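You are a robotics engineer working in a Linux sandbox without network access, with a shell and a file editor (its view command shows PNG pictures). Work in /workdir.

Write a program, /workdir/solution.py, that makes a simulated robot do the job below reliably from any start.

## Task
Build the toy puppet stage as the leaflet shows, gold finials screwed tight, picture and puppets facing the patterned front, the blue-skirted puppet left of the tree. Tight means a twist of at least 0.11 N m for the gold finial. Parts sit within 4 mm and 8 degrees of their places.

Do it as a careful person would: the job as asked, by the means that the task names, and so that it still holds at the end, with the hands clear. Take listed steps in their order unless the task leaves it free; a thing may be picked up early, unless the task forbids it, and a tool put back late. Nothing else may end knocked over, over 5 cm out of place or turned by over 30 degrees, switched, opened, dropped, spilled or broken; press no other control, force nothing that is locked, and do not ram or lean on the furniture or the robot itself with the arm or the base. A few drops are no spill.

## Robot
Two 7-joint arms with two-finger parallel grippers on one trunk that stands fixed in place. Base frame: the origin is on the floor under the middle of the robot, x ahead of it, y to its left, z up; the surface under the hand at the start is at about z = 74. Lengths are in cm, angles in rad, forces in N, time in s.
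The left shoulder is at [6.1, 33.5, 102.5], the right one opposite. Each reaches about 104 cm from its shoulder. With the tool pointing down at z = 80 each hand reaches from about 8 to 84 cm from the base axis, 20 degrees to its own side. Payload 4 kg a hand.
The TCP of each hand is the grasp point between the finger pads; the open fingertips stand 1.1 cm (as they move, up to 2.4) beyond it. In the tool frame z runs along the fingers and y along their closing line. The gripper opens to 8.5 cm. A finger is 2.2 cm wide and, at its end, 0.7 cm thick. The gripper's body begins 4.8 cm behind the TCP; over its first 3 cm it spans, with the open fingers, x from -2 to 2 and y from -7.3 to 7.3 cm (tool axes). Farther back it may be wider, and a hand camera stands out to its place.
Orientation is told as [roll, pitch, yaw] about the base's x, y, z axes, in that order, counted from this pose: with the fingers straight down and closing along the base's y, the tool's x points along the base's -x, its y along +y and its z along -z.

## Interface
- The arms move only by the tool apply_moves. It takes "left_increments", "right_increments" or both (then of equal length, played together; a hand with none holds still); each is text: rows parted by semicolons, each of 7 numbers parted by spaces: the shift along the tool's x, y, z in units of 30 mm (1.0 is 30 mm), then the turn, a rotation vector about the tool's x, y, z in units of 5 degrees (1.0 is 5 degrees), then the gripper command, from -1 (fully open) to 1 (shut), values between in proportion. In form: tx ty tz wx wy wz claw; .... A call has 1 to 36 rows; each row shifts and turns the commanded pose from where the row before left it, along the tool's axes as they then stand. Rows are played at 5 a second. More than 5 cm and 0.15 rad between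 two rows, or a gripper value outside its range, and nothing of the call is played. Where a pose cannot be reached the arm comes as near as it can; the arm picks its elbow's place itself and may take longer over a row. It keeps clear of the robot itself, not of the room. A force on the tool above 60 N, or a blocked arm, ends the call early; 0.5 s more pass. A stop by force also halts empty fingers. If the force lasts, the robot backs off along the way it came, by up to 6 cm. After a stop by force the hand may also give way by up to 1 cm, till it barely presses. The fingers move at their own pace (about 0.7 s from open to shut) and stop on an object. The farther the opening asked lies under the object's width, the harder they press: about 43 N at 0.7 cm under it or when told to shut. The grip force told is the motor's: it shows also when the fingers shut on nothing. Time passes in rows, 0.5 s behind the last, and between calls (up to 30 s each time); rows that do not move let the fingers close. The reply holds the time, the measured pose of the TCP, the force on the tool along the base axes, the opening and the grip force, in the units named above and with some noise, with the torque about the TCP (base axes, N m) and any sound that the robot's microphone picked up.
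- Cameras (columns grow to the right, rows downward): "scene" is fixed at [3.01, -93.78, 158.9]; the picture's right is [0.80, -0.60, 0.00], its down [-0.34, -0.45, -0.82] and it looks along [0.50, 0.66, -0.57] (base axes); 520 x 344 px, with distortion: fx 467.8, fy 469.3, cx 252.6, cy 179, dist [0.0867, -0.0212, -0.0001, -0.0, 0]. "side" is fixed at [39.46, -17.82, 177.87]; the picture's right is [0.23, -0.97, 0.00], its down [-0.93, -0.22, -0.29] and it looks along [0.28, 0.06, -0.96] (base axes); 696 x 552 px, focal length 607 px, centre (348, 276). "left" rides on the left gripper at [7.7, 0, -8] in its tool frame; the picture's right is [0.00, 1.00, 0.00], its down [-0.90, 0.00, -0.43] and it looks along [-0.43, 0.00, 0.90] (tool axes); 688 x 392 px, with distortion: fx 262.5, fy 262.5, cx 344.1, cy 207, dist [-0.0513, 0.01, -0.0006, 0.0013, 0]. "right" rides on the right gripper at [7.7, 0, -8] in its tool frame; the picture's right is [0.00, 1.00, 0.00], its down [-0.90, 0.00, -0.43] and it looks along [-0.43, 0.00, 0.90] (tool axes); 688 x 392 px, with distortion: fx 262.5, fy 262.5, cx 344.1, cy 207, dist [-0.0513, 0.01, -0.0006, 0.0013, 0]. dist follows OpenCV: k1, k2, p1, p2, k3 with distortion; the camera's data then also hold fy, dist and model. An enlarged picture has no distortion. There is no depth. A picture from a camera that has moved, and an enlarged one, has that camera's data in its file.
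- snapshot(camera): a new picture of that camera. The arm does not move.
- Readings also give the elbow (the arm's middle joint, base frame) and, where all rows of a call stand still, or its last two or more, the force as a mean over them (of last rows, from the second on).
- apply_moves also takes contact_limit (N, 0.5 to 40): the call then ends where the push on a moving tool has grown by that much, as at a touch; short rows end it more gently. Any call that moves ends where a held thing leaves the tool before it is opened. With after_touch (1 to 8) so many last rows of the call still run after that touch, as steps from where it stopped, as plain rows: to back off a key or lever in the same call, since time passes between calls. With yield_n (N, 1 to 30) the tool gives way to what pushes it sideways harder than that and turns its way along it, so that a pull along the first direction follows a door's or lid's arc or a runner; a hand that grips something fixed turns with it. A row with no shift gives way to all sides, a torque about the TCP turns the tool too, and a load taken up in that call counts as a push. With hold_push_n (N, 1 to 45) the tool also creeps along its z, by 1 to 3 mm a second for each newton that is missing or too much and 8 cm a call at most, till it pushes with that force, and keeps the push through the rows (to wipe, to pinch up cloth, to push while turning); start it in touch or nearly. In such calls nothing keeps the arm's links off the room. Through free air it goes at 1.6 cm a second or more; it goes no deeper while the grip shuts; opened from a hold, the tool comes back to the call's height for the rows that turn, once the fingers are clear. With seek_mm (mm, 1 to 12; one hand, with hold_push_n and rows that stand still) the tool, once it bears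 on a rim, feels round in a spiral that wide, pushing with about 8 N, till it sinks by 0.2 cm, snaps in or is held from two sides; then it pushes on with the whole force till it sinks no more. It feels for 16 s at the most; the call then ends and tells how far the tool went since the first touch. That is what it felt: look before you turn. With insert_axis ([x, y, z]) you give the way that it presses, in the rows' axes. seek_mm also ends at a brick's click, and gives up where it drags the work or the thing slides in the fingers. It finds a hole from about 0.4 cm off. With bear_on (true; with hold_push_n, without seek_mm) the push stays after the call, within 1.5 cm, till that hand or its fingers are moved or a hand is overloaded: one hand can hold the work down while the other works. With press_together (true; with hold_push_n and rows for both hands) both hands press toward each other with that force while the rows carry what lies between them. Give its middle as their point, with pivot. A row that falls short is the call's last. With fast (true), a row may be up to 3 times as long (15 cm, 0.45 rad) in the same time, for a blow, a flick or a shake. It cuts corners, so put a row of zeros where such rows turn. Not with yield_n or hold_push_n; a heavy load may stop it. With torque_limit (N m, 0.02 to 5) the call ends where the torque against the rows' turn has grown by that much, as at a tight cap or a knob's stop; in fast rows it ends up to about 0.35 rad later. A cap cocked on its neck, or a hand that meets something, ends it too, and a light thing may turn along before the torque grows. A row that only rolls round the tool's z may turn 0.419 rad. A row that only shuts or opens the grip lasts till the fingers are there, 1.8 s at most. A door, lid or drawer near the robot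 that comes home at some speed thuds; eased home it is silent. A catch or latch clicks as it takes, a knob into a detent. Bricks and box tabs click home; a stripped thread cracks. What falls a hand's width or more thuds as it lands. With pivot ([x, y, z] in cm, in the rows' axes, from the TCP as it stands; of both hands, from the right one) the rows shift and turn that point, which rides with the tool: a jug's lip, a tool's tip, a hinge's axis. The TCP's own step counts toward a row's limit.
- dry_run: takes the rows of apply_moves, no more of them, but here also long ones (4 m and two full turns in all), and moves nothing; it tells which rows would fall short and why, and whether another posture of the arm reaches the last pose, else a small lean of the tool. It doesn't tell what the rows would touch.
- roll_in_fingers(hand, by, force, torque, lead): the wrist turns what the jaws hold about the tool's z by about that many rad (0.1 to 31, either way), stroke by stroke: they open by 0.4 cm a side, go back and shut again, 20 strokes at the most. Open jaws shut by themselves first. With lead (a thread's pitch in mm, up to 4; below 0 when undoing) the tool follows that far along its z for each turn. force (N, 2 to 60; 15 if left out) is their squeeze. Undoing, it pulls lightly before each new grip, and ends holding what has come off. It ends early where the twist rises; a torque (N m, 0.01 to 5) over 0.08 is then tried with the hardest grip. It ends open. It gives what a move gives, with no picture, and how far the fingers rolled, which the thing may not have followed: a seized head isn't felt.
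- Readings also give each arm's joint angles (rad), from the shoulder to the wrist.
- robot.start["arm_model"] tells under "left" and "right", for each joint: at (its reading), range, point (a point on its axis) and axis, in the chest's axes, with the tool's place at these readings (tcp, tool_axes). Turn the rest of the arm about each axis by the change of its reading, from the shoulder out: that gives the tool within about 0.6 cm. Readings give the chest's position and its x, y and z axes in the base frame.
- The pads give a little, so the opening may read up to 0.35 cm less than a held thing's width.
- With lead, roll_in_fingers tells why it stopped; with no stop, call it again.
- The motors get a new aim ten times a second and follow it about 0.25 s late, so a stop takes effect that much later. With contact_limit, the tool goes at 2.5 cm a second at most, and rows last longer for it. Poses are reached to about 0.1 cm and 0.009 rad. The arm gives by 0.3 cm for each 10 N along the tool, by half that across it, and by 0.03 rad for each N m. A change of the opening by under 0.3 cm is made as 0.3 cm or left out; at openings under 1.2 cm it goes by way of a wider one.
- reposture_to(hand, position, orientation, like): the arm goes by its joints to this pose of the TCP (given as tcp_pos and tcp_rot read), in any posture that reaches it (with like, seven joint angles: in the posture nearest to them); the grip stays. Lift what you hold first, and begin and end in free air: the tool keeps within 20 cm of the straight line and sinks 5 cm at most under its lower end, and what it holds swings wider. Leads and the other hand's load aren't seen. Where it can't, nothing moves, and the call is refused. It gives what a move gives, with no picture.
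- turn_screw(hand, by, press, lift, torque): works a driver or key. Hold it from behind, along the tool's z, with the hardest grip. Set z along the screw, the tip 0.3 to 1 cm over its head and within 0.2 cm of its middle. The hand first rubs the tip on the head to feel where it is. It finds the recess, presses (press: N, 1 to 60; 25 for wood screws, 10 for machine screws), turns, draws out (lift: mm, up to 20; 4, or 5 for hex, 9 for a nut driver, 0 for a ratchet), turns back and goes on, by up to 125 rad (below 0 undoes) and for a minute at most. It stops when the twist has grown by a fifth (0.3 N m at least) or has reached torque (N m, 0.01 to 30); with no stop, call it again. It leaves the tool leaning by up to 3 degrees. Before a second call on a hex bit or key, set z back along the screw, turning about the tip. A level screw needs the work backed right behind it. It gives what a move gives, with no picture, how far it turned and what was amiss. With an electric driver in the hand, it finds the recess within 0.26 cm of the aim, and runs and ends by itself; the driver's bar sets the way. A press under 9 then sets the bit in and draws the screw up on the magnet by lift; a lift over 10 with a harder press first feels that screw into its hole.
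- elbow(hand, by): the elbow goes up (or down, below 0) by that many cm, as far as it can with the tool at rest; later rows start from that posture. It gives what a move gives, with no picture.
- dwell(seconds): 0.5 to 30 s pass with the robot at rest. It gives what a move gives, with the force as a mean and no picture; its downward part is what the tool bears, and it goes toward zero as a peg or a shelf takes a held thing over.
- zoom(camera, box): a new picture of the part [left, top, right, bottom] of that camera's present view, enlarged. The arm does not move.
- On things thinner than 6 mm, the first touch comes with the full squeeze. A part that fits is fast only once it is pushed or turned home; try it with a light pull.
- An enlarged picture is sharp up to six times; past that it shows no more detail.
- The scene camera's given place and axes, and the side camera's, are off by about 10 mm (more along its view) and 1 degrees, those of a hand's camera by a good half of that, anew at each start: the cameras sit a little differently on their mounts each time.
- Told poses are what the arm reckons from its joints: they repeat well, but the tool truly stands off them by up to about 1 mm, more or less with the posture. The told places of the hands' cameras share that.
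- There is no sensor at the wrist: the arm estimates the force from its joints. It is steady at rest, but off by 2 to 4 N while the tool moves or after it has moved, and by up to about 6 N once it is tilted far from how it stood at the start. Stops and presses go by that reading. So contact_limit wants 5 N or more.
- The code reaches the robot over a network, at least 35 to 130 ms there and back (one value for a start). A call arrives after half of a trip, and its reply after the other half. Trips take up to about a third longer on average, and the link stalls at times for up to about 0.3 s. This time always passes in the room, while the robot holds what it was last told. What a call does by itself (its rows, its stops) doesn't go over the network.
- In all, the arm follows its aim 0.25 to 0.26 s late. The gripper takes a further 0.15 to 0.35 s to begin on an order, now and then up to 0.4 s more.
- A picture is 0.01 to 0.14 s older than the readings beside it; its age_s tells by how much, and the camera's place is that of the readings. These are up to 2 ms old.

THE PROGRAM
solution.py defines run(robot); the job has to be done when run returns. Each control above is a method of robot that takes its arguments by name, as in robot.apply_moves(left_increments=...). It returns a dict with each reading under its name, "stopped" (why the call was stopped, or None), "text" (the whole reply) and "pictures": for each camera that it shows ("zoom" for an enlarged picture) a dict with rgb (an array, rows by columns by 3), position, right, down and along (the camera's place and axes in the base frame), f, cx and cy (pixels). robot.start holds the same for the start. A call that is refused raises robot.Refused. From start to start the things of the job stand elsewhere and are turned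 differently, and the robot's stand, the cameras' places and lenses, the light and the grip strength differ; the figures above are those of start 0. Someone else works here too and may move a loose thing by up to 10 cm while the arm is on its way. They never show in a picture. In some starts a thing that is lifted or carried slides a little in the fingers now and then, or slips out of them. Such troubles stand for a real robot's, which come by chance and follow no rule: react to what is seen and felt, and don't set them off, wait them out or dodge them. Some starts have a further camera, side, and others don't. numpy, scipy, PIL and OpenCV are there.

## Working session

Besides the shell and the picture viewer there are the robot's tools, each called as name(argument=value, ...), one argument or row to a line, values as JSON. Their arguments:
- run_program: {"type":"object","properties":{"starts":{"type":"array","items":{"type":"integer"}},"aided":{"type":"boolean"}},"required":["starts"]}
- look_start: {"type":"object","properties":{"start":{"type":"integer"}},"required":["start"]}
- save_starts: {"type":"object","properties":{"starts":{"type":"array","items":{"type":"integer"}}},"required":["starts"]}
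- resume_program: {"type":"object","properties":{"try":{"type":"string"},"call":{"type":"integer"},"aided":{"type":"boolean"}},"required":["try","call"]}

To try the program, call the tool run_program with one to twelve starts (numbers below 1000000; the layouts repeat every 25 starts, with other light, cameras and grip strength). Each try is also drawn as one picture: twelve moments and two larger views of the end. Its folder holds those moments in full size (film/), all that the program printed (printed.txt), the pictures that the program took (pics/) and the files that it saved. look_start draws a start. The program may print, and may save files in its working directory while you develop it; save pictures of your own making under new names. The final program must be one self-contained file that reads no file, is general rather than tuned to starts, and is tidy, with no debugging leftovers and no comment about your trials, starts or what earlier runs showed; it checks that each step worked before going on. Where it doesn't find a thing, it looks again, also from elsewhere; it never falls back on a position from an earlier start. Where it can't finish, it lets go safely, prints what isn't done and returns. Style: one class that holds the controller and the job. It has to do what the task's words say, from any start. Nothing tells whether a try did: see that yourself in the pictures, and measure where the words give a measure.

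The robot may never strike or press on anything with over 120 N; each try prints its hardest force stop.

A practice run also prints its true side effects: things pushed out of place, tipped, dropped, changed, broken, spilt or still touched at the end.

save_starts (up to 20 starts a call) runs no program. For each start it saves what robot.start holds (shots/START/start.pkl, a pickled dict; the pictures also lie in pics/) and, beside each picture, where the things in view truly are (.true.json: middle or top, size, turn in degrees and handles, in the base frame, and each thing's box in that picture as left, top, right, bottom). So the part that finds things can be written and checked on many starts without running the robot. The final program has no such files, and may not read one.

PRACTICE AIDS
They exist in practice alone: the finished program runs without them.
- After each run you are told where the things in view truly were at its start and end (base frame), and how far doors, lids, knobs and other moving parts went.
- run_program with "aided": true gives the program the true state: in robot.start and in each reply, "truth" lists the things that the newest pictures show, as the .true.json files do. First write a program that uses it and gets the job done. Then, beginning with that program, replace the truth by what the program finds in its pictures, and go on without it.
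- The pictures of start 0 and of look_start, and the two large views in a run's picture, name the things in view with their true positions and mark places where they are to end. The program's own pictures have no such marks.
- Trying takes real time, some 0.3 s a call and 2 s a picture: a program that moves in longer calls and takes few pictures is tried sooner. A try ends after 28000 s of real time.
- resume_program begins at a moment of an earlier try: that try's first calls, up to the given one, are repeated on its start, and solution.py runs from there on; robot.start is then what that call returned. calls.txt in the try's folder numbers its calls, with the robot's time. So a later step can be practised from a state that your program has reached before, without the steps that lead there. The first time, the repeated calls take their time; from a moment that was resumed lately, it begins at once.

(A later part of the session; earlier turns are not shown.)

```bash
cd /workdir; cat work/src/c_seeing.py
```

```text
# --------------------------------------------------------------------------------- seeing

def tones(colours):
    logs = np.log(colours + 0.06)
    return np.stack([logs[..., 0] - logs[..., 1], logs[..., 1] - logs[..., 2], logs.mean(-1)], -1)


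def likeness(tone, colour):
    """From 0 to 1: how well tones suit a colour."""
    misfit = (((tone - TONE[colour]) / SPREAD[colour]) ** 2).sum(-1)
    return 1 / (1 + (misfit / 3.5) ** 3)


def camera_of(picture):
    axes = np.transpose([picture["right"], picture["down"], picture["along"]])
    return pose(picture["position"], Rotation.from_matrix(axes).as_matrix())


def project(view, points):
    """Column, row and depth of points in a picture."""
    local = (points - view.pose[:3, 3]) @ view.pose[:3, :3]
    depth = local[..., 2]
    scale = view.f / np.maximum(depth, 0.5)
    return local[..., 0] * scale + view.cx, local[..., 1] * scale + view.cy, depth


def rays_of(view, columns, rows):
    local = np.c_[(columns - view.cx) / view.f, (rows - view.cy) / view.f, np.ones(len(rows))]
    return unit(local) @ view.pose[:3, :3].T


def pixels(view, points):
    """The pixels that points fall on, and whether the picture shows them past the robot."""
    column, row, depth = project(view, points)
    height, width = view.cover.shape
    inside = (column > 3) & (column < width - 4) & (row > 3) & (row < height - 4) & (depth > 2)
    row, column = (np.where(inside, value + 0.5, 0).astype(int) for value in (row, column))
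    return row, column, inside & (view.cover[row, column] > depth)


def table_grey(view, rgb):
    """The bare table's colour, which all colours in that camera's pictures are taken against."""
    row, column, seen = pixels(view, grid(np.arange(52, 80), np.arange(-50, 35), [TABLE_Z]))
    colours = np.float64(rgb[row[seen], column[seen]])
    tint = np.ptp(np.log(colours + 10), axis=1)
    return np.median(colours[tint <= np.median(tint)], 0)


def ball_depth(eye, rays, balls):
    """How far rays go before they meet one of the robot's balls."""
    centres, radii = np.float32(balls[:, :3] - eye), np.float32(balls[:, 3] * 1.1 + 0.1)
    span, middle = norm(centres, axis=1), unit(rays.mean(0))
    cone = np.arccos(np.clip((rays @ middle).min(), -1, 1))
    near = (span > radii + 1.2) & (np.arccos(np.clip(unit(centres) @ middle, -1, 1))
                                   < cone + 1.6 * radii / span)
    along = np.float32(rays) @ centres[near].T
    met = (along > 0) & (along ** 2 > (span ** 2 - radii ** 2)[near])
    return np.where(met, along, np.inf).min(1, initial=np.inf)


def robot_cover(view, balls, size):
    """The depth at which the robot's own links block each pixel."""
    rows, columns = (np.arange(2, side, 5) for side in size)
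    rays = rays_of(view, *grid(rows, columns).T[::-1])
    depth = ball_depth(view.pose[:3, 3], rays, balls) * (rays @ view.pose[:3, 2])
    return cv2.resize(np.float32(depth.reshape(len(rows), -1)), size[::-1],
                      interpolation=cv2.INTER_NEAREST)


def colour_maps(view):
    if view.maps is None:
        tone = tones(cv2.GaussianBlur(view.image, (0, 0), 0.7))
        view.maps = np.array([likeness(tone, k) for k in range(len(COLOURS))], np.float16)
    return view.maps


def template(form, frame, view, level=None, count=160):
    """Points of a part's look from a camera: in its colours within, not in them just outside.

    Whatever lies under the height `level` is taken as hidden in a socket.
    """
    eye = view.pose[:3, 3]
    ahead = unit(place(frame, form.middle) - eye)
    across = unit(np.cross(ahead, Z + 0.01 * X))
    lens = Record(pose=pose(eye, np.c_[across, np.cross(ahead, across), ahead]), cx=0, cy=0,
                  f=norm(place(frame, form.middle) - eye) / form.grain)
    column, row, _ = project(lens, place(frame, form.corners))
    axes = [np.arange(max(v.min(), -45) - 1.5, min(v.max(), 45) + 2) for v in (column, row)]
    size = [len(axis) for axis in axes]
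    rays = rays_of(lens, *grid(*axes).T)
    depth, hit = cast(form, place(inv(frame), eye), rays @ frame[:3, :3])
    inside = np.isfinite(depth)
    depth[~inside] = 0
    if level is not None:
        inside &= eye[2] + rays[:, 2] * depth > level
    colour = np.where(inside, form.colour[hit] + 1, 0)
    near_colour, near_depth = (
        cv2.dilate((value * inside).astype(np.float32).reshape(size), np.ones((3, 3))).ravel()
        for value in (colour, depth))
    colour = np.where(inside, colour, near_colour).astype(int) - 1
    inner = inside & ~(form.hole | form.vague)[hit]
    weight = np.where(inner, np.maximum(np.bincount(colour[inner], minlength=len(COLOURS)),
                                        10)[colour] ** -0.4, 0)
    ring = ~inside & (colour >= 0)
    weight = weight / (weight.sum() + 1e-9) - 0.7 * ring / max(ring.sum(), 1)
    order = np.lexsort((np.random.default_rng(0).random(len(weight)), weight))
    total = np.cumsum(np.abs(weight[order]))
    picked = order[np.searchsorted(total, (np.arange(count) + 0.5) / count * total[-1])]
    points = eye + rays[picked] * np.where(inside, depth, near_depth)[picked, None]
    return Record(points=place(inv(frame), points), colour=colour[picked],
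                  weight=np.sign(weight[picked]) * total[-1] / count)


def copies(frame, offsets):
    frames = np.repeat(frame[None], len(offsets), 0)
    frames[:, :3, 3] += offsets
    return frames


def agreement(views, templates, frames):
    """How well the pictures bear out each of several poses of a part: about 0 to 1."""
    score, shown = 0, 0
    for view, look in zip(views, templates):
        points = look.points @ frames[:, :3, :3].transpose(0, 2, 1) + frames[:, None, :3, 3]
        row, column, seen = pixels(view, points)
        score = score + (colour_maps(view)[look.colour, row, column] * seen) @ look.weight
        shown = shown + seen @ np.maximum(look.weight, 0)
    return score / np.maximum(shown, 0.6)


def match(form, views, frames, shifts, axis, level=None):
    """The best pose among `frames` moved by `shifts`, refined by turning about `axis`."""
    def best_of(templates, trials):
        scores = agreement(views, templates, trials)
        return scores.max(), trials[scores.argmax()]

    def looks(frame):
        return [template(form, frame, view, level) for view in views]

    first = unit(np.cross(axis, [0.6, 0.48, 0.64]))
    nearby = grid(spaced(2, 1), spaced(2, 1)) @ [first, np.cross(axis, first)]
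    found = sorted((best_of(looks(frame), copies(frame, shifts)) for frame in frames),
                   key=lambda entry: -entry[0])[:3]
    for k, (score, frame) in enumerate(found):
        for step in (0.7 * form.grain, 0.3 * form.grain):
            twists = spaced(2, 1) * step / form.radius * 1.5
            trials = [copies(about(place(frame, form.middle), twist * axis) @ frame,
                             nearby * step) for twist in twists]
            score, frame = best_of(looks(frame), np.vstack(trials))
        found[k] = score, frame
    return max(found, key=lambda entry: entry[0])


def likely_places(form, views, rest, places, count):
    """The few of many places, each with a turn, that look most like a part resting there."""
    middle, yaws = places.mean(0), np.linspace(0, 2 * np.pi, form.turns, endpoint=False)
    frames = [pose(middle, turn(yaw * Z)) @ rest for yaw in yaws]
    heat = np.array([agreement(views, [template(form, frame, view, None, 50) for view in views],
                               copies(frame, places - middle)) for frame in frames])
    peaks = []
    for _ in range(count):
        k, best = np.unravel_index(heat.argmax(), heat.shape)
        peaks.append(shifted(frames[k], places[best] - middle))
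        heat[:, norm(places - places[best], axis=1) < 4 + 0.3 * form.radius] = -9
    return peaks


def blocked(eye, points, parts, margin=0.2):
    """Which points a camera cannot see for the parts in front of them."""
    reach, rays = norm(points - eye, axis=1), unit(points - eye)
    hidden = np.zeros(len(points), bool)
    for part in parts:
        near = norm(np.cross(rays, place(part.pose, part.form.middle) - eye), axis=1)
        near = near < part.form.radius
        if near.any():
            depth, _ = cast(part.form, place(inv(part.pose), eye), rays[near] @ part.pose[:3, :3])
            hidden[near] |= depth < reach[near] - margin
    return hidden


def doubt(sights):
    """How unsure a point's place over the table is, when it is seen along some lines."""
    sights = np.reshape(sights, (-1, 3))
    known = np.diag([0.02, 0.02, 0.1]) + len(sights) * np.eye(3) - sights.T @ sights
    return np.sqrt(np.trace(inv(known)[:2, :2]))


def outline(part, view, parts):
    """Visible points of a part's outline, with the outward normal and inner colour of each."""
    form, eye = part.form, place(inv(part.pose), view.pose[:3, 3])
    facing = form.sides[..., :3] @ eye + form.sides[..., 3] > 0
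    edges = np.flatnonzero(facing[:, 0] != facing[:, 1])
    start, span = form.ends[edges, 0], form.ends[edges, 1] - form.ends[edges, 0]
    spacing = max(0.1, 5 * norm(eye - form.middle) / view.f)
    counts = np.ceil(norm(span, axis=1) / spacing).astype(int)
    of = np.repeat(np.arange(len(edges)), counts)
    share = (np.arange(len(of)) - (np.cumsum(counts) - counts)[of] + 0.5) / counts[of]
    points, owner = start[of] + share[:, None] * span[of], form.owner[edges][of]
    length = norm(np.cross(span[of], unit(points - eye)), axis=1) / counts[of]
    normal = unit(np.cross(span[of], points - eye))
    normal *= np.sign((normal * form.sides[edges, :, :3].sum(1)[of]).sum(1))[:, None]
    rounded = np.abs(normal) * form.rounding[owner]
    points -= normal * (rounded.sum(1) - norm(rounded, axis=1))[:, None]
    normal[form.hole[owner]] *= -1
    keep = np.flatnonzero(pixels(view, place(part.pose, points))[2] & (length > 0.02))
    keep = keep[~blocked(view.pose[:3, 3], place(part.pose, points[keep]), parts)]
    (depth, beside), (inner_depth, inner) = (
        cast(form, eye, unit(points[keep] + offset * normal[keep] - eye)) for offset in (0.07, -0.12))
    colour, hole = form.colour[owner[keep]], form.hole[owner[keep]] | form.hole[beside]
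    seam = np.isfinite(depth) & ((form.colour[beside] == colour) & ~hole | form.vague[beside])
    keep = keep[~seam & np.isfinite(inner_depth) & (form.colour[inner] == colour) & ~form.vague[inner]]
    return Record(points=place(part.pose, points[keep]), length=length[keep],
                  normal=normal[keep] @ part.pose[:3, :3].T, colour=form.colour[owner[keep]])


def find_edges(view, edge, reach):
    """Adds to each outline point the offsets and strengths of the three best edges near it."""
    column, row, depth = project(view, edge.points)
    normal = edge.normal @ view.pose[:3, :2]
    scale = view.f / (depth * norm(normal, axis=1))
    step = max(0.6, reach * np.median(scale) / 16)
    normal, offsets = unit(normal), spaced(20, 1) * step
    image = cv2.GaussianBlur(view.image, (0, 0), max(0.7, 0.6 * step))
    profile = 0
    for aside in (-2, 0, 2):
        at = [centre[:, None] + normal[:, k, None] * offsets + sign * aside * normal[:, 1 - k, None]
              for k, centre, sign in ((0, column, 1), (1, row, -1))]
        profile = profile + cv2.remap(image, *np.float32(at), cv2.INTER_LINEAR,
                                      borderMode=cv2.BORDER_REPLICATE) / 3
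    slope = norm(profile[:, 2:] - profile[:, :-2], axis=2) / (profile[:, 1:-1].mean(2) + 0.3)
    like = likeness(tones(profile), edge.colour[:, None])
    before, peak, after = slope[:, 1:-3], slope[:, 2:-2], slope[:, 3:-1]
    strength = np.tanh(peak / 0.25) * (0.1 + like[:, :-6]) * (1 - 0.6 * like[:, 6:])
    strength *= (peak > before) & (peak >= after)
    where = offsets[3:-3] + step * (after - before) / (2 * (2 * peak - before - after) + 1e-9)
    best = np.argsort(-strength, axis=1)[:, :3]
    edge.strength = np.take_along_axis(strength, best, 1)
    edge.offset = np.take_along_axis(where, best, 1) / scale[:, None] * (edge.strength > 0)
    edge.noise = np.hypot(0.02, 0.7 / scale)


def leverage(frame, edge):
    """How outline points move along their normals with a small motion of a frame."""
    arms = np.cross(edge.points - frame[:3, 3], edge.normal)
    return np.c_[edge.normal @ frame[:3, :3], arms @ frame[:3, :3]]


def nudge(step):
    return pose(step[:3], turn(step[3:]))


def in_view(part, view):
    column, row, depth = project(view, place(part.pose, part.form.middle))
    height, width = view.cover.shape
    margin = 1.5 * part.form.radius * view.f / max(depth - part.form.radius, 1)
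    return -margin < column < width + margin and -margin < row < height + margin


def fit(freedoms, views, parts, reaches=(0.45, 0.18), mounts=None):
    """Moves parts so that their outlines lie on the pictures' edges.

    `freedoms` holds (group, frame, spreads): how far a group of parts may move together along
    and about the frame's axes. Each picture may be a little off by itself; with `mounts`, the
    cameras' places on the hands are fitted too. A part's `fit` tells how much of its visible
    outline was found, and its `seen` how long that outline is.
    """
    groups, frames, spreads = (list(column) for column in zip(*freedoms))
    member = {part.name: [any(other is part for other in group) for group in groups]
              for part in parts}
    moving = [part for part in parts if any(member[part.name])]
    spreads += [(0.08,) * 3 + (0.0015,) * 3] * len(views)
    spreads += [(0.7,) * 3 + (0.015,) * 3] * (2 if mounts else 0)
    stiffness = np.ravel(spreads) ** -2.0
    moved = np.zeros(len(stiffness))
    for part in moving:
        part.fit = part.seen = 0.0
    for reach in reaches:
        edges = []
        for (v, view), (p, part) in itertools.product(enumerate(views), enumerate(moving)):
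            edge = outline(part, view, parts) if in_view(part, view) else None
            if edge and len(edge.points):
                find_edges(view, edge, reach)
                slopes = np.zeros((len(edge.points), len(spreads), 6))
                for g in np.flatnonzero(member[part.name]):
                    slopes[:, g] = leverage(frames[g], edge)
                slopes[:, len(groups) + v] = -leverage(view.pose, edge)
                if mounts:
                    slopes[:, HANDS.index(view.hand) - 2] = slopes[:, len(groups) + v]
                worth = edge.length * 2 / (1 + edge.length.sum() / 8)
                edges.append((slopes.reshape(len(slopes), -1), edge.offset, edge.strength,
                              edge.noise, edge.length, worth, np.full(len(slopes), p)))
        if not edges:
            return
        slopes, offset, strength, noise, length, worth, owner = map(np.concatenate, zip(*edges))
        step = np.zeros(len(stiffness))
        for blur in np.r_[reach * 0.6 * 0.72 ** np.arange(8), 0, 0]:
            width = np.hypot(blur, 1.5 * noise)[:, None]
            odds = strength * np.exp(-0.5 * ((offset - (slopes @ step)[:, None]) / width) ** 2)
            found = odds.sum(1) / (odds.sum(1) + 0.1)
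            target = (odds * offset).sum(1) / (odds.sum(1) + 1e-12)
            weighted = slopes.T * (found * worth / (noise ** 2 + (blur / 3) ** 2))
            step = np.linalg.solve(weighted @ slopes + np.diag(stiffness),
                                   weighted @ target - stiffness * moved)
        moved += step
        steps = step.reshape(-1, 6)
        for g, group in enumerate(groups):
            change = frames[g] @ nudge(steps[g]) @ inv(frames[g])
            frames[g] = change @ frames[g]
            for part in group:
                part.pose = change @ part.pose
        for p, part in enumerate(moving):
            part.seen = length[owner == p].sum()
            part.fit = (found * length)[owner == p].sum() / (part.seen + 1)
        for v, view in enumerate(views):
            shared = steps[HANDS.index(view.hand) - 2] if mounts else 0
            view.pose = view.pose @ nudge(steps[len(groups) + v] + shared)
        for k, hand in enumerate(HANDS if mounts else ()):
            mounts[hand] = mounts[hand] @ nudge(steps[k - 2])


def borne_out(parts):
    """The share of some fitted parts' outlines that was found; middling if little was in view."""
    return (sum(part.fit * part.seen for part in parts) + 1.5) / (sum(part.seen for part in parts) + 3)


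def trial(part, frame, spreads, views, parts, reaches):
    """A copy of a part, fitted from a guessed pose and given a score by outline and colours."""
    guess = Record(**{**vars(part), "pose": frame})
    others = [item for item in parts if item is not part]
    fit([([guess], *spreads)], [Record(**vars(view)) for view in views], others + [guess], reaches)
    looks = [template(part.form, guess.pose, view) for view in views]
    guess.score = guess.fit + agreement(views, looks, guess.pose[None])[0]
    return guess
```

```bash
cd /workdir; cat work/src/d_arm.py work/src/e_plan.py
```

```text
# ---------------------------------------------------------------------------- arm and hand

WIDEST = 8.5
CAMERA_AT = (7.7, 0, -8)
ROOMY = 4.0


def fingertip(opening):
    """How far the fingertips stand beyond the TCP."""
    return np.sqrt(5.71 ** 2 - (opening / 2 - 0.49) ** 2) - 3.2


def hand_balls(opening):
    """The gripper, its camera and the wrist as balls (x, y, z, radius) in the tool frame."""
    lean = np.arcsin((np.clip(opening, 0, WIDEST) / 2 - 0.49) / 5.71)
    swing = np.array([np.sin(lean), np.cos(lean)]) * 5.71
    shut = 0.72 - lean
    inner, outer = np.array([1.27, -7.66]), np.array([3.06, -8.3])
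    knee = outer + 3.17 * np.array([np.cos(shut - 0.12), np.sin(shut - 0.12)])
    tip, face = fingertip(opening), opening / 2
    chains = [((face + 0.35, tip - 0.35), (face + 0.35, tip - 3.4), 6, (-0.75, 0, 0.75), 0.35),
              ((face + 0.85, tip - 1.3), (face + 0.95, tip - 4.2), 4, (-0.3, 0.3), 0.55),
              (outer + swing, knee, 6, (-0.65, 0.65), 0.72),
              (inner + swing + (0.6, 0), inner + swing + (1, 0), 1, (-0.65, 0.65), 0.72),
              (inner + 0.85 * swing + (0.15, 0), inner, 5, (-1.4, 0, 1.4), 0.55),
              ((knee + outer) / 2, outer, 2, (-0.65, 0.65), 0.8)]
    balls = [(x, side * y, z, radius) for start, end, count, across, radius in chains
             for y, z in np.linspace(start, end, count) for x in across for side in SIDES]
    balls += [(0, y, -6.9, 2.1) for y in (-1.6, 1.6)]
    balls += [(0, 0, z, 3.9) for z in (-11, -14, -17, -20)]
    balls += [(0, 0, z, 4.7) for z in (-24, -27.5, -31)]
    balls += [(x, y, -10.1, 2) for x in (-4.2, 5.5, 8.2) for y in (-0.8, 0.8)]
    balls += [(5.9, y, -15.2, 2.1) for y in (-2.8, 0, 2.8)]
    return np.array(balls)


def arm_of(model, chest):
    """An arm's joints as twists in the base frame, with its shoulder and its links' lengths."""
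    axes, points = unit(np.array(model["axis"])) @ chest[:3, :3].T, place(chest, model["point"])
    twists = np.zeros((7, 4, 4))
    twists[:, :3, :3], twists[:, :3, 3] = np.cross(np.eye(3), axes[:, None]), np.cross(points, axes)
    rotation = Rotation.from_matrix(np.transpose(model["tool_axes"])).as_matrix()
    low, high = np.transpose(model["range"])
    arm = Record(at=np.array(model["at"]), low=low, high=high, twists=twists,
                 squares=twists @ twists, tool=chest @ pose(model["tcp"], rotation),
                 lines=np.stack([np.c_[points, np.ones(7)], np.c_[axes, np.zeros(7)]], 2))
    tool, points, axes = forward(arm, np.zeros(7))
    arm.upper, arm.lower, arm.hand = np.diff(np.r_[points[[1, 3, 5], 2], tool[2, 3]])
    arm.shoulder, arm.reach = np.r_[points[0, :2], points[1, 2]], arm.upper + arm.lower - 0.5
    arm.signs, arm.stretched = np.sign(axes[range(7), [2, 1] * 3 + [2]]), tool[:3, :3]
    return arm


def forward(arm, joints):
    """The tool's pose, and a point and the direction of each joint's axis."""
    angles = (joints - arm.at)[:, None, None]
    steps = np.eye(4) + np.sin(angles) * arm.twists + (1 - np.cos(angles)) * arm.squares
    frames = np.array(list(itertools.accumulate(steps, np.matmul)))
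    lines = frames @ arm.lines
    return frames[-1] @ arm.tool, lines[:, :3, 0], lines[:, :3, 1]


def wrist_of(arm, tools):
    """From the shoulder to the wrist."""
    return tools[..., :3, 3] - arm.hand * tools[..., :3, 2] - arm.shoulder


def within_reach(arm, tool):
    """The pose, drawn level toward the shoulder if the arm is too short for it."""
    wrist = wrist_of(arm, tool)
    spare = np.sqrt(max((arm.reach - 0.1) ** 2 - wrist[2] ** 2, 0)) - norm(wrist[:2])
    return shifted(tool, min(spare, 0) * unit(wrist * (1, 1, 0)))


def postures(arm, tool):
    """The joint angles that give a pose, with the elbow swung to various sides."""
    def angles(frames):
        return np.c_[np.arctan2(frames[:, 1, 2], frames[:, 0, 2]), np.arccos(frames[:, 2, 2]),
                     np.arctan2(frames[:, 2, 1], -frames[:, 2, 0])]

    wrist = wrist_of(arm, tool)
    span, ahead = min(norm(wrist), arm.reach), unit(wrist)
    out = np.clip((arm.upper ** 2 - arm.lower ** 2 + span ** 2) / (2 * span), 0, arm.upper - 0.1)
    aside, swings = unit(np.cross(Z, ahead)), spaced(1.2, 0.15)[:, None]
    elbows = out * ahead + np.sqrt(arm.upper ** 2 - out ** 2) * (
        np.cos(swings) * np.cross(ahead, aside) + np.sin(swings) * aside)
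    first, second = unit(elbows), unit(span * ahead - elbows)
    hinge = unit(np.cross(first, second))
    upper, lower = (np.stack([np.cross(hinge, link), hinge, link], 2) for link in (first, second))
    joints = np.c_[angles(upper), np.arccos((first * second).sum(1)),
                   angles(lower.transpose(0, 2, 1) @ tool[:3, :3] @ arm.stretched.T)]
    for first in (0, 4):
        flipped = joints.copy()
        flipped[:, first:first + 3] = joints[:, first:first + 3] * (1, -1, 1) + (np.pi, 0, np.pi)
        joints = np.vstack([joints, flipped])
    joints = (joints * arm.signs + np.pi) % (2 * np.pi) - np.pi
    return joints[((joints > arm.low + 0.12) & (joints < arm.high - 0.12)).all(1)]


def strain(arm, joints):
    """A cost for postures near the joints' stops, twisted, or with the elbow swung out or back."""
    room = np.minimum(joints - arm.low, arm.high - joints)[..., [0, 1, 2, 4, 5, 6]]
    twisted = np.maximum(np.abs(joints[..., [0, 2, 4]]) - (1.4, 1.0, 1.3), 0)
    return ((10 * np.maximum(0.5 - room, 0) ** 2).sum(-1) + twisted ** 2 @ (2, 2, 0.3)
            + 2 * (np.sin(joints[..., 1]) * np.sin(joints[..., 2])) ** 2
            + 8 * np.maximum(0.4 - joints[..., 1], 0) ** 2)


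def easiest(arm, tool):
    """The posture of least strain for a pose, or None."""
    options = postures(arm, tool)
    return options[strain(arm, options).argmin()] if len(options) else None


def follow(arm, joints, path):
    """The postures in which an arm follows a path with the least motion.

    None if a joint would come to its stop, or whirl round near a singular posture.
    """
    low = np.minimum(arm.low + 0.1, joints - 0.03)
    high = np.maximum(arm.high - 0.1, joints + 0.03)
    trail = []
    for goal in path:
        tool, points, axes = forward(arm, joints)
        error = np.r_[goal[:3, 3] - tool[:3, 3], 30 * turn_of(goal[:3, :3] @ tool[:3, :3].T)]
        slopes = np.c_[np.cross(axes, tool[:3, 3] - points), 30 * axes]
        step = slopes @ np.linalg.solve(slopes.T @ slopes + 0.5 * np.eye(6), error)
        joints = joints + step
        joints[3] = max(joints[3], 0.15)
        if ((joints < low) | (joints > high)).any() or norm(error) > 8 or norm(step[::2]) > 0.3:
            return None
        trail.append(joints)
    return np.array(trail)


def link_balls(arm, joints):
    """The upper arm and the forearm as balls in the base frame."""
    points = forward(arm, joints)[1]
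    return np.vstack([np.linspace([*arm.shoulder, 6], [*points[3], 7], 8),
                      np.linspace([*points[3], 6.5], [*points[5], 5.5], 7)[1:]])


def carried(balls, tools):
    """Balls of the tool frame at each of several poses of the tool."""
    tools = np.reshape(tools, (-1, 4, 4))
    centres = balls[:, :3] @ tools[:, :3, :3].transpose(0, 2, 1) + tools[:, None, :3, 3]
    return np.dstack([centres, np.tile(balls[:, 3], (len(tools), 1))])


def clearance(balls, parts):
    """For each set of balls, the least gap to the parts, up to what counts as roomy."""
    centres, radii = balls[..., :3].reshape(-1, 3), balls[..., 3].ravel()
    gaps = np.full(len(radii), ROOMY)
    for part in parts:
        local, form = place(inv(part.pose), centres), part.form
        outside = np.maximum(form.low.min(0) - local, local - form.high.max(0)).max(1)
        near = outside - radii < gaps
        if near.any():
            gaps[near] = np.minimum(gaps[near], distance(form, local[near]) - radii[near])
    return gaps.reshape(balls.shape[:-1]).min(-1)


def ball_gap(balls, others):
    """For each set of balls, the least gap to some other balls."""
    spans = (balls[..., :3] ** 2).sum(-1)[..., None] + (others[:, :3] ** 2).sum(1)
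    spans = np.sqrt(np.maximum(spans - 2 * balls[..., :3] @ others[:, :3].T, 0))
    return (spans - balls[..., 3:] - others[:, 3]).min((-1, -2))


def paced(path, gaps):
    """One pose a row along a path, slowly at its ends and where things are near."""
    lengths, angles = apart(path[:-1], path[1:])
    swept = lengths + 12 * angles
    from_end = np.minimum(np.cumsum(swept), np.cumsum(swept[::-1])[::-1])
    stride = np.minimum(1.2 + 1.1 * np.maximum(gaps[1:], 0), 0.8 + 0.6 * from_end)
    clock = np.r_[0, np.cumsum(np.max([swept / stride, lengths / 4.5, angles / 0.14], 0) + 1e-6)]
    marks = np.interp(np.linspace(0, clock[-1], int(clock[-1]) + 2)[1:], clock, range(len(path)))
    starts = np.minimum(marks.astype(int), len(path) - 2)
    return [between(path[k], path[k + 1], mark - k) for k, mark in zip(starts, marks)]
# ------------------------------------------------------------------------------- handling

def pinches(kind, closings, width, points, tilts, bites, lowest=-np.inf, best=0):
    """Ways to pinch a part: tool poses in its frame, tilted from upright about the closing line.

    The fingertips reach a bite beyond a point, but no lower than `lowest`. The first closing
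    line, point and bite and the tilt `best` are liked most.
    """
    grips = []
    for (c, closing), (p, point), (b, bite), tilt, side in itertools.product(
            enumerate(closings), enumerate(np.array(points, float)), enumerate(bites),
            sorted({*tilts, *np.negative(tilts)}), SIDES):
        angle = np.radians(tilt)
        along, across = turn(angle * closing) @ -Z, side * closing
        if abs(tilt) < 80:
            bite = min(bite, (point[2] - lowest - 1.1 * abs(np.sin(angle))) / np.cos(angle))
        tip = point + bite * along
        grips.append(Record(
            pose=pose(tip - fingertip(width) * along, np.c_[np.cross(across, along), across, along]),
            depth=np.clip(30 - cast(SHAPES[kind], tip - 30 * along, along[None])[0][0], 3, 8),
            width=width, cost=abs(abs(tilt) - best) / 15 + c + 0.4 * p + 0.5 * b))
    return grips


def handling(tips, depth, grips, twins=1, hover=(0, 0, 3), short=0.0):
    """How a kind of part goes in.

    Its tips sink by `depth` into their mouths, or stop `short` of that. It looks the same in
    `twins` turns about z. It is measured at `hover` from where the tips meet the mouths.
    """
    return Record(tips=np.array(tips, float), depth=depth, grips=grips, twins=twins,
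                  hover=np.array(hover, float), short=short)


def both_ends(y, z):
    return [(0, y, z), (0, -y, z)]


def puppet_handling(kind):
    return handling([(0, 0, -1.77)], 1.77,
                    pinches(kind, [Y], 1.85, [(0, 0, 6.7)], (0, 15, 30, 45), [1.4], 5.15))


HANDLING = {
    "post": handling([(0, 0, -1.7)], 1.7, pinches(
        "post", [Y, X], 2.0, [(0, 0, 9.5), (0, 0, 7), (0, 0, 12)], range(45, 136, 15), [1.8],
        best=45)),
    "backdrop": handling(both_ends(11.8, 0), 15, pinches(
        "backdrop", [X], 0.5, [(0, y, 14.8) for y in (0, 2, -2, 4, -4, 6, -6, 8, -8, 10, -10)],
        range(0, 61, 10), [3.8, 5, 6.2]), hover=(-3.5, 0, 1)),
    "gable": handling(both_ends(POST_AT[1], 0), 2.8, pinches(
        "gable", [X], 1.3, [(0, 0, 3.7)], (0, 10, 20, 30, 40), [2], 1.85), twins=2),
    "finial": handling([(0, 0, 0)], 1.2, pinches(
        "finial", [Y], 2.5, [(0, 0, 1.4)], (0, 15, 30, 40, 50), [1], 0.3), twins=12, short=0.5),
    "trestle": handling([(0, 0, -1.7)], 1.7, pinches(
        "trestle", [Y], 1.4, [(0, 0, 2.3)], (0, 15, 30, 45), [2], 0.6), twins=2),
    "trunk": handling(both_ends(TRESTLE_AT[1], -1.35), 2.25, pinches(
        "trunk", [X], 3.3, [(0, 0, 0), (0, 3, 0), (0, -3, 0)], (0, 15, 30), [1.2], -1), twins=2),
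    "tree": handling([(0, 0, -1.77)], 1.77, pinches(
        "tree", [X], 0.6, [(0, 0, 5.5)], (0, 15, 30, 45), [1.8])),
    "blue puppet": puppet_handling("blue puppet"), "red puppet": puppet_handling("red puppet"),
}

# The leaflet's steps: name, kind, place and turn on the floor, and what each tip goes into.
HALF_TURN = turn(np.pi * Z)
POSTS, TRESTLES = ("left post", "right post"), ("left trestle", "right trestle")
STEPS = [
    ("right post", "post", pose((POST_AT[0], -POST_AT[1], 0)), ["floor"]),
    ("left post", "post", pose((*POST_AT, 0), HALF_TURN), ["floor"]),
    ("backdrop", "backdrop", pose((POST_AT[0], 0, 0)), POSTS),
    ("gable", "gable", pose((POST_AT[0], 0, 15)), POSTS),
    ("right finial", "finial", pose((POST_AT[0], -POST_AT[1], 16.6)), ["right post"]),
    ("left finial", "finial", pose((*POST_AT, 16.6)), ["left post"]),
    ("right trestle", "trestle", pose((TRESTLE_AT[0], -TRESTLE_AT[1], 0)), ["floor"]),
    ("left trestle", "trestle", pose((*TRESTLE_AT, 0)), ["floor"]),
    ("trunk", "trunk", pose((TRESTLE_AT[0], 0, 3.3)), TRESTLES),
    ("tree", "tree", pose((TRESTLE_AT[0], 0, 4.7)), ["trunk"]),
    ("blue puppet", "blue puppet", pose((TRESTLE_AT[0], FIGURE_STEP, 4.7)), ["trunk"]),
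    ("red puppet", "red puppet", pose((TRESTLE_AT[0], -FIGURE_STEP, 4.7)), ["trunk"]),
]

# Where parts stand in their holders. The three figures may take their sockets in any order.
FIGURES = ("tree", "red puppet", "blue puppet")
FIGURE_SOCKETS = [pose((-4.8, y, 0)) for y in (8.5, 0, -8.5)]
PACKINGS = {
    "floor": [{}],
    "post holder": [{"right post": pose((5, -5, 0)), "left post": pose((5, 5, 0), HALF_TURN),
                     "right trestle": pose((-5, -5, 0)), "left trestle": pose((-5, 5, 0))}],
    "figure holder": [{"backdrop": pose((5.95, 0, -1.8)), **dict(zip(order, FIGURE_SOCKETS))}
                      for order in itertools.permutations(FIGURES)],
}

# Room that the hands keep out of, from the floor's foot: the wall, and the cabinet with its fan.
ROOM = [block((36, 60), 150, (0, 150)), block((-17, 45), (61, 110), (0, 18)),
        block((-5, 36), (62, 110), (18, 65))]
TABLE = block((-26, 60), 150, (-10, 0))

# How far things may be from where they are thought to be: along and about a frame's axes.
SLIDING = (0.5, 0.5, 0.03, 0.001, 0.001, 0.06)
RESTING = (0.06, 0.06, 0.02, 0.001, 0.001, 0.003)
SOCKETED = (0.03, 0.03, 0.02, 0.012, 0.012, 0.02)
LOOSE = (0.3, 0.3, 0.3, 0.04, 0.04, 0.06)
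PINCHED = (0.4, 0.15, 0.4, 0.02, 0.08, 0.02)

APPROACH_GAP, RELEASE_GAP = 1.2, 0.7
TOUCH = 6
CROSSED = 2.2
LEAD = 1.0
TIGHT, PITCH, THREAD_TURN = 0.11, 0.08, 40
STROKE_STEP, LIGHT, FIRM = 0.14, 0.4, 0.75
LOOKOUTS = [(0, 0, 0), (6, 10, 0), (6, -12, 0), (-4, 0, -8)]
TRIAL_OFFSETS = 0.07 * np.array([0 * X, 0 * X, X, -X, Y, -Y, 0 * X])
```

```bash
cd /workdir; sed -n 1,450p work/src/f_job.py
```

```text
# -------------------------------------------------------------------------------- the job

class StageBuilder:
    """Drives both arms and builds the stage. A step that goes wrong raises RuntimeError."""

    def __init__(self, robot):
        self.robot, self.state = robot, robot.start
        chest = pose(self.state["chest position"], np.transpose(self.state["chest axes"]))
        self.arms = {hand: arm_of(self.state["arm_model"][hand], chest) for hand in HANDS}
        self.jaws = dict.fromkeys(HANDS, WIDEST)
        self.held = dict.fromkeys(HANDS)
        self.mounts = {hand: np.eye(4) for hand in HANDS}
        self.bias = {hand: np.zeros(3) for hand in HANDS}
        self.lenses, self.grey = {}, {}
        for hand in HANDS:
            picture = self.state["pictures"][hand]
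            mount = inv(self.tool(hand)) @ camera_of(picture)
            self.bias[hand] = picture["position"] - place(self.tool(hand), CAMERA_AT)
            self.lenses[hand] = Record(
                mount=pose(CAMERA_AT, mount[:3, :3]), f=picture["f"], cx=picture["cx"],
                cy=picture["cy"], size=np.array(picture["rgb"].shape[1::-1], float))
        self.table = TABLE_Z
        self.room = [self.keep_out(block((30, 150), 150, (0, TABLE_Z + 21)), np.eye(4))]
        self.parts = {name: Record(name=name, kind=kind, seat=seat, supports=supports)
                      for name, kind, seat, supports in STEPS}
        for name in ("leaflet", *PACKINGS):
            self.parts[name] = Record(name=name, kind=name, seat=np.eye(4))
        for part in self.parts.values():
            vars(part).update(form=SHAPES[part.kind], use=HANDLING.get(part.kind), pose=None,
                              base=None, done=False, fit=0.0, seen=0.0,
                              packings=PACKINGS.get(part.name))

    @staticmethod
    def keep_out(corners, frame):
        return Record(form=shape([piece("black", corners)], 1), pose=frame)

    # ------------------------------------------------------------------------ what is where

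    def tool(self, hand):
        rotation = Rotation.from_euler("xyz", self.state[hand + "_tcp_rot"]).as_matrix()
        return pose(self.state[hand + "_tcp_pos"] + self.bias[hand], rotation @ TOOL_DOWN)

    def joints(self, hand):
        return np.array(self.state[hand + "_joint angles"])

    def camera(self, hand):
        return self.tool(hand) @ self.lenses[hand].mount @ self.mounts[hand]

    def known(self, without=None):
        return [part for part in self.parts.values()
                if part.pose is not None and part is not without]

    def group(self, base):
        """A board and the parts that stand in it."""
        return [part for part in self.known() if base.name in (part.name, part.base)]

    def load_balls(self, hand):
        """The hand and what it holds, as balls in the tool frame."""
        opening, part = self.state[hand + "_opening"], self.held[hand]
        balls = [hand_balls(width) for width in {opening, max(opening, self.jaws[hand])}]
        if part:
            balls.append(np.insert(place(part.in_hand, part.form.skin), 3, 0.1, axis=1))
        return np.vstack(balls)

    def bulk(self, hand):
        """A whole arm with its load, as a few large balls in the base frame."""
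        balls = self.load_balls(hand)
        _, spread = np.unique((balls[:, :3] / 4).round(), axis=0, return_index=True)
        balls = np.vstack([balls[balls[:, 3] >= 2], balls[spread] * (1, 1, 1, 0) + (0, 0, 0, 2.5)])
        return np.vstack([carried(balls, self.tool(hand))[0],
                          link_balls(self.arms[hand], self.joints(hand))])

    def robot_balls(self, hand):
        balls = carried(hand_balls(self.state[hand + "_opening"]), self.tool(hand))[0]
        return np.vstack([balls, link_balls(self.arms[hand], self.joints(hand))])

    # ------------------------------------------------------------------------------- moving

    def call(self, control, **arguments):
        self.state = reply = {**self.state, **getattr(self.robot, control)(**arguments)}
        for hand, part in self.held.items():
            if part and reply[hand + "_opening"] < 0.5 * part.grip.width:
                self.held[hand], part.pose = None, None
                raise RuntimeError(f"the {part.name} slipped out of the fingers")
            if part:
                part.pose = self.tool(hand) @ part.in_hand
        return reply

    def play(self, hand, poses, **limits):
        """Takes a hand through poses, one a row. Tells whether nothing stopped it."""
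        claw = np.clip(1 - 2 * self.jaws[hand] / WIDEST, -1, 1)
        steps = [inv(here) @ there for here, there in zip([self.tool(hand), *poses], poses)]
        rows = [" ".join(f"{value:.5f}" for value in (*step[:3, 3] / 3,
                                                      *np.degrees(turn_of(step)) / 5, claw))
                for step in steps + [np.eye(4)]]
        for first in range(0, len(rows), 36):
            increments = {hand + "_increments": ";".join(rows[first:first + 36])}
            if self.call("apply_moves", **increments, **limits)["stopped"]:
                return False
        return True

    def set_jaws(self, hand, opening):
        self.jaws[hand] = opening
        self.play(hand, [])

    def slide(self, hand, goal, step=0.6):
        self.play(hand, line(self.tool(hand), goal, step, step / 12))

    def feel(self, hand, goal, step=0.4):
        """Goes straight and gently toward a pose. Tells whether it got there without a touch."""
        for _ in range(8):
            before = self.tool(hand)
            if self.play(hand, line(before, goal, step, step / 12), contact_limit=TOUCH):
                return True
            if apart(before, self.tool(hand))[0] < 0.25 + step:
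                break
        return False

    def settle(self, hand, goal, point, tolerance=0.025):
        """Nudges the tool until a point that rides with it stands where `goal` puts it."""
        local = place(inv(goal), point)
        for attempt in range(7):
            tool = self.tool(hand)
            error = point - place(tool, local)
            askew = apart(tool, goal)[1] > 0.009 + tolerance / 10 and attempt < 2
            if not askew and norm(error * (1, 1, 0.3)) < tolerance + 0.008 * attempt:
                return
            self.slide(hand, goal if askew else shifted(tool, error), 0.3)

    def ways(self, hand, goal):
        """Paths to a pose, quickest first: more or less raised and drawn back, and turning
        either the short way or as the joints would."""
        arm, start, joints = self.arms[hand], self.tool(hand), self.joints(hand)

        def laid(turning, vias):
            across = [pose(at, frame[:3, :3])
                      for at, frame in zip(np.linspace(*vias, len(turning)), turning)]
            path = line(start, across[0]) + across + line(across[-1], goal)
            return np.array([start, *(within_reach(arm, tool) for tool in path[:-1]), goal])

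        ends = postures(arm, goal)
        ends = ends[np.argsort(norm(ends - joints, axis=1) + 2 * strain(arm, ends))]
        corners, turnings = np.array([start[:3, 3], goal[:3, 3]]), [[start, *line(start, goal)]]
        for end in [*ends[:1], *ends[np.abs(ends - ends[:1])[:, 4:].max(1) > 2.5][:1]]:
            end = follow(arm, end, [goal] * 2)
            if end is not None:
                count = int(max(norm(end[-1] - joints) / 0.07, apart(start, goal)[0] / 1.5)) + 2
                turnings.append([forward(arm, q)[0] for q in np.linspace(joints, end[-1], count)])
        options = []
        for turning in turnings:
            trail = follow(arm, joints, laid(turning, corners))
            if trail is None:
                continue
            angle = apart(np.array(turning[1:]), np.array(turning[:-1]))[1].sum()
            for up, back in itertools.product((0, 4, 9, 15, 23, 32), (0, 7, 15, 26)):
                vias = np.c_[np.minimum(corners[:, 0], max(corners[:, 0].max() - back, 36)),
                             corners[:, 1], np.maximum(corners[:, 2], corners[:, 2].min() + up)]
                length = norm(vias - corners, axis=1).sum() + norm(vias[1] - vias[0])
                cost = (length + 18 * angle) / 22 + 2 * strain(arm, trail[-1])
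                if all(abs(cost - option[0]) > 0.02 for option in options):
                    options.append((cost, turning, vias))
            if strain(arm, trail[-1]) < 1:
                break
        for cost, turning, vias in sorted(options, key=lambda option: option[0]):
            yield cost, laid(turning, vias)

    def route(self, hand, goal, then=(), alone=False, margin=2.0):
        """A clear way to a pose from which the arm can go on through `then`, or None."""
        arm, load, other = self.arms[hand], self.load_balls(hand), self.bulk(OTHER[hand])
        obstacles, setbacks = self.known(self.held[hand]) + self.room, 0
        for cost, path in self.ways(hand, goal):
            balls = carried(load, path)
            gaps = clearance(balls, obstacles)
            if not alone:
                gaps = np.minimum(gaps, ball_gap(balls[:, ::3], other) - 2)
            if gaps[-1] < 0.3 or setbacks > 4:
                return None
            lengths, angles = apart(path[:-1], path[1:])
            gone = np.r_[0, np.cumsum(lengths + 12 * angles)]
            needed = np.minimum(gaps[0] + gone / 8, gaps[-1] + (gone[-1] - gone) / 8)
            if (gaps < np.minimum(margin, needed - 0.3)).any():
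                continue
            setbacks += 1
            trail = follow(arm, self.joints(hand), [*path, *then])
            if trail is None or strain(arm, trail).max() > strain(arm, trail[0]) + 6:
                continue
            links = np.array([link_balls(arm, joints) for joints in [*trail[::3], trail[-1]]])
            link_gaps = ball_gap(links, other)
            if clearance(links, obstacles).min() > margin and (
                    alone or link_gaps.min() > min(3, link_gaps[0] - 0.5)):
                hand_gaps = ball_gap(carried(load[::3], [*path, *then]), other)
                apartness = min(link_gaps.min(), hand_gaps.min())
                return Record(cost=cost + 0.4 * max(12 - apartness, 0), poses=paced(path, gaps),
                              strain=strain(arm, trail[-1]), apartness=apartness)
        return None

    def best_route(self, hand, goals, alone=False, **conditions):
        """The cheapest route to one of several (cost, pose) goals."""
        arm, start, other = self.arms[hand], self.tool(hand), self.bulk(OTHER[hand])
        least = [cost + np.dot(apart(start, goal), (1, 18)) / 22 for cost, goal in goals]
        best, tried = None, 0
        for k in np.argsort(least):
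            if best and (least[k] > best.cost or tried > 7) or tried > 30:
                break
            cost, goal = goals[k]
            end = easiest(arm, goal)
            if end is None or best and least[k] + 2 * strain(arm, end) > best.cost:
                continue
            if alone or ball_gap(link_balls(arm, end), other) > 4:
                route, tried = self.route(hand, goal, alone=alone, **conditions), tried + 1
                if route and (not best or route.cost + cost < best.cost):
                    best, route.cost = route, route.cost + cost
        return best

    def ease(self, hand):
        """Raises an elbow that has drifted out to one side."""
        arm, joints = self.arms[hand], self.joints(hand)
        options = postures(arm, self.tool(hand))
        options = np.vstack([joints, options[np.abs(options - joints).max(1) < 1.8]])
        best = options[strain(arm, options).argmin()]
        rise = forward(arm, best)[1][3, 2] - forward(arm, joints)[1][3, 2]
        if strain(arm, best) < strain(arm, joints) - 0.3 and rise > 1:
            self.call("elbow", hand=hand, by=float(rise))

    def travel(self, hand, goals, then=(), right_of_way=True, needed=True):
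        """Takes a hand to one of several goals; with the right of way, the other makes room."""
        for margin, afresh in ((2.0, False), (1.2, False), (0.6, True), (0.6, False)):
            if afresh and not needed:
                return False
            if afresh:
                self.unwind(hand, goals)
            self.ease(hand)
            route = right_of_way and self.best_route(hand, goals, True, then=then, margin=margin)
            if route and route.apartness < 6:
                route = self.park(OTHER[hand])
            route = route or self.best_route(hand, goals, then=then, margin=margin)
            if route and (margin < 1 or route.strain < 4) and self.drive(hand, route):
                return True
        raise RuntimeError(f"the {hand} hand has no clear way")

    def drive(self, hand, route):
        """Follows a route. Tells whether the arm came to its end."""
        if not self.play(hand, route.poses):
            raise RuntimeError(f"the {hand} hand was held up on its way")
        return np.dot(apart(self.tool(hand), route.poses[-1]), (1, 15)) < 1.5

    def park(self, hand):
        """Takes a hand up and out to its own side."""
        arm = self.arms[hand]
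        wrist = arm.shoulder + (48, 12 * np.sign(arm.shoulder[1]), 34)
        goals = [(6 * tilt, pose(wrist, turn(yaw * Z) @ turn(tilt * X) @ turn(roll * Z) @ TOOL_DOWN)
                  @ pose(arm.hand * Z))
                 for tilt, yaw, roll in np.vstack([grid([0], [0], spaced(3, 0.5)),
                                                   grid([0.7, 1.4], spaced(3, 1), spaced(3, 1))])]
        for margin in (2.0, 1.2, 0.6):
            self.ease(hand)
            route = self.best_route(hand, goals, margin=margin)
            if route and self.drive(hand, route):
                return
        raise RuntimeError(f"the {hand} hand has no clear way back")

    def unwind(self, hand, goals):
        """Parks a hand and there turns the joints into a fresh posture that suits its goal."""
        arm = self.arms[hand]
        ends = (easiest(arm, goal) for _, goal in sorted(goals, key=lambda entry: entry[0]))
        joints = next((end for end in ends if end is not None), None)
        if joints is None:
            raise RuntimeError(f"the {hand} hand cannot reach that far")
        self.park(hand)
        joints[:4] = easiest(arm, pose(arm.shoulder + (48, 0, 1), TOOL_DOWN))[:4] * (0, 1, 0, 1)
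        tool = forward(arm, joints)[0]
        self.call("reposture_to", hand=hand, position=tool[:3, 3].tolist(), like=joints.tolist(),
                  orientation=Rotation.from_matrix(tool[:3, :3] @ TOOL_DOWN).as_euler("xyz").tolist())

    # ------------------------------------------------------------------------------ looking

    def photo(self, hand, points=None):
        """An enlarged picture of some points, or of all that a hand's camera sees."""
        lens = self.lenses[hand]
        half = middle = lens.size / 2
        if points is not None:
            view = Record(pose=self.camera(hand), **vars(lens))
            spots = np.clip(np.transpose(project(view, points)[:2]), 0, lens.size)
            half = half * np.clip((np.ptp(spots, axis=0) / lens.size).max() * 1.15 + 0.04, 1 / 6, 1)
            middle = np.clip((spots.min(0) + spots.max(0)) / 2, half, lens.size - half)
        box = np.r_[middle - half, middle + half].tolist()
        picture = self.call("zoom", camera=hand, box=box)["pictures"]["zoom"]
        view = Record(hand=hand, pose=camera_of(picture) @ self.mounts[hand], f=picture["f"],
                      cx=picture["cx"], cy=picture["cy"], maps=None)
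        view.cover = robot_cover(view, np.vstack([self.robot_balls(side) for side in HANDS]),
                                 picture["rgb"].shape[:2])
        if hand not in self.grey:
            self.grey[hand] = table_grey(view, picture["rgb"])
        view.image = np.float32(picture["rgb"] / self.grey[hand])
        return view

    def visible(self, hand, eye, marks, balls):
        """The share of some marks that a hand's camera would see from a place."""
        clear = ball_depth(eye, unit(marks - eye), balls) > norm(marks - eye, axis=1)
        return np.mean(clear & ~blocked(eye, marks, self.known(), 1.3))

    def aimed(self, hand, eye, target, roll):
        """The tool pose that has a target in the clear part of the camera's view."""
        ahead = unit(target - eye)
        right = unit(np.cross(Z, ahead))
        rotation = np.c_[right, np.cross(ahead, right), ahead] @ turn(roll * Z) @ turn(-0.17 * X)
        return pose(eye, rotation) @ inv(self.lenses[hand].mount)

    def watch(self, hand, spots, earlier=(), slope=0.5):
        """Takes a hand to where it sees several sets of marks, across its earlier lines of sight.

        `slope` is the angle at which it had best look down.
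        """
        arm, target = self.arms[hand], np.vstack(spots).mean(0)
        self.jaws[hand] = WIDEST
        balls, goals = self.robot_balls(OTHER[hand]), []
        beside = wrist_of(arm, self.tool(OTHER[hand]))[1]
        row = unit(spots[0].mean(0) - spots[-1].mean(0))
        for azimuth, rise, span in grid(np.arange(24) * np.pi / 12, slope + spaced(0.25, 0.25),
                                        (30, 40, 52)):
            sight = turn(azimuth * Z) @ (np.cos(rise), 0, np.sin(rise))
            eye = target + span * sight
            if norm(eye - arm.shoulder) > arm.reach + 15 or any(sight @ old > 0.93 for old in earlier):
                continue
            tools = np.array([self.aimed(hand, eye, target, roll) for roll in spaced(2.8, 0.7)])
            wrists = wrist_of(arm, tools)
            spans, aside = norm(wrists, axis=1), (wrists[:, 1] - beside) * np.sign(arm.shoulder[1])
            tools = tools[(spans > 34) & (spans < arm.reach - 2) & (aside > 10) & (wrists[:, 0] > 8)]
            seen = len(tools) and min(self.visible(hand, eye, marks, balls) for marks in spots)
            if seen > 0.3:
                cost = (10 * doubt([*earlier, sight]) * bool(earlier) + 25 * (1 - seen) + span / 6
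                        + 4 * abs(rise - slope) + 60 * max(abs(sight @ row) / np.cos(rise) - 0.8, 0))
                goals += [(cost, tool) for tool in tools]
        if goals:
            balls = carried(hand_balls(WIDEST)[::3], [tool for _, tool in goals])
            gaps = np.minimum(clearance(balls, self.known() + self.room),
                              ball_gap(balls, self.bulk(OTHER[hand])) - 4)
            goals = [goal for goal, gap in zip(goals, gaps) if gap > 3]
        return bool(goals) and self.travel(hand, goals, right_of_way=False, needed=not earlier)

    def overlook(self, shift=(0, 0, 0)):
        """Wide pictures from above the table's front edge, one with each hand."""
        for hand, y in zip(HANDS, (15, -35)):
            self.jaws[hand] = WIDEST
            eye = np.add((38, y, self.table + 46), shift)
            self.travel(hand, [(8 * abs(roll), self.aimed(hand, eye, eye + (28, 0, -46), roll))
                               for roll in spaced(0.6, 0.15)], right_of_way=False)
        return [self.photo(hand) for hand in HANDS]

    def corners(self, part):
        return place(part.pose, part.form.corners)

    def guesses(self, part, frames, views, reach):
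        """Fitted copies of a resting part, each searched for round a pose; the best first."""
        form, found = part.form, []
        shifts = grid(*[spaced(reach, form.grain)] * 2, [0])
        for frame in frames:
            turned = [about(place(frame, form.middle), yaw * np.pi / form.turns * Z) @ frame
                      for yaw in spaced(2, 1)]
            frame = match(form, views, turned, shifts, Z)[1]
            found.append(trial(part, frame, (pose(place(frame, form.middle)), SLIDING), views,
                               self.known(), (1.2, 0.6)))
        return sorted(found, key=lambda guess: -guess.score)

    def search(self, part, views):
        """Looks for a part on the free parts of the table. Tells whether it was found."""
        form = part.form
        places = grid(np.arange(40, 96), np.arange(-66, 44), [self.table])
        free = clearance(np.insert(places + Z, 3, 0, axis=1)[:, None], self.known()) > 0.8
        frames = likely_places(form, views, pose(-form.low[:, 2].min() * Z), places[free], 3)
        for guess in self.guesses(part, frames, views, 1.5 + 0.12 * form.radius):
            if guess.score > 1.1:
                part.pose = guess.pose
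                group = self.orient(part, views) if part.packings else [part]
                corners = np.vstack([self.corners(item) for item in group])
                fit([(group, pose(place(part.pose, form.middle)), SLIDING)],
                    [self.photo(view.hand, corners) for view in views], self.known(),
                    (1.0, 0.45, 0.2))
                if np.mean([item.fit for item in group]) > 0.4:
                    return True
                self.forget(part)
        return False

    def forget(self, part):
        for item in self.group(part):
            item.pose = item.base = None

    def find(self, names):
        """Finds parts that stand on the table, from further lookouts if need be."""
        for shift in LOOKOUTS:
            views = self.overlook(shift)
            names = [name for name in names if not self.search(self.parts[name], views)]
            if not names:
                return
        raise RuntimeError("not found: " + ", ".join(names))

    def orient(self, board, views):
        """Decides which way round a board lies and what stands where in it. Gives that group."""
        options = []
        for quarter in range(4):
            frame = board.pose @ pose(rotation=turn(quarter * np.pi / 2 * Z))
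            guess, scores = trial(board, frame, (frame, SLIDING), views, self.known(), (1.2, 0.6)), {}
            for packing in board.packings:
                keys = [(name, socket.tobytes()) for name, socket in packing.items()]
                for (name, socket), key in zip(packing.items(), keys):
                    if key not in scores:
                        form, frame = self.parts[name].form, guess.pose @ socket
                        looks = [template(form, frame, view, guess.pose[2, 3]) for view in views]
                        scores[key] = agreement(views, looks, copies(
                            frame, grid(spaced(1, 0.33), spaced(1, 0.33), [0]))).max()
                options.append((guess.score + 0.02 * guess.pose[0, 0] + sum(map(scores.get, keys)),
                                guess.pose, packing))
        _, board.pose, packing = max(options, key=lambda option: option[0])
        board.packings = [dict(packing)]
        return self.tidy(board)

    def tidy(self, board):
        """Takes a board to lie level, with all its parts straight in it. Gives that group."""
        board.pose = upright(board.pose)
        board.pose[2, 3] = self.table + BOARD_HEIGHT[board.name]
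        for name, socket in board.packings[0].items():
            self.parts[name].pose, self.parts[name].base = board.pose @ socket, board.name
        return self.group(board)

    def calibrate(self, floor):
        """Measures how the cameras sit on the hands, from pictures of the floor."""
        views = [self.photo(hand, self.corners(floor)) for hand in HANDS]
        for hand, side in zip(HANDS, SIDES):
            for offset, roll in (((-14, 12 * side, 36), -1.2 * side),
                                 ((-18, 0, 36), np.pi), ((-28, 16 * side, 34), 1.4 * side)):
                eye = floor.pose[:3, 3] + offset
                self.travel(hand, [(8 * abs(more), self.aimed(hand, eye, floor.pose[:3, 3],
                                                              roll + more))
                                   for more in spaced(0.6, 0.3)])
                views.append(self.photo(hand, self.corners(floor)))
            self.park(hand)
        for reaches in ((1.6, 1.0, 0.5), (0.4, 0.2)):
            fit([([floor], floor.pose, (1, 1, 0.1, 0.001, 0.001, 0.06))], views, [floor], reaches,
                self.mounts)
        if floor.fit < 0.4:
            raise RuntimeError("the cameras could not be measured against the floor")

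    def survey(self):
        floor = self.parts["floor"]
        self.find(["floor"])
        self.calibrate(floor)
        self.table = floor.pose[2, 3] - BOARD_HEIGHT["floor"]
        finials = ["right finial", "left finial"]
        self.find(["leaflet", "figure holder", "post holder", "gable", "trunk", *finials])
        frames = sorted((self.parts[name].pose for name in finials), key=lambda frame: frame[1, 3])
```

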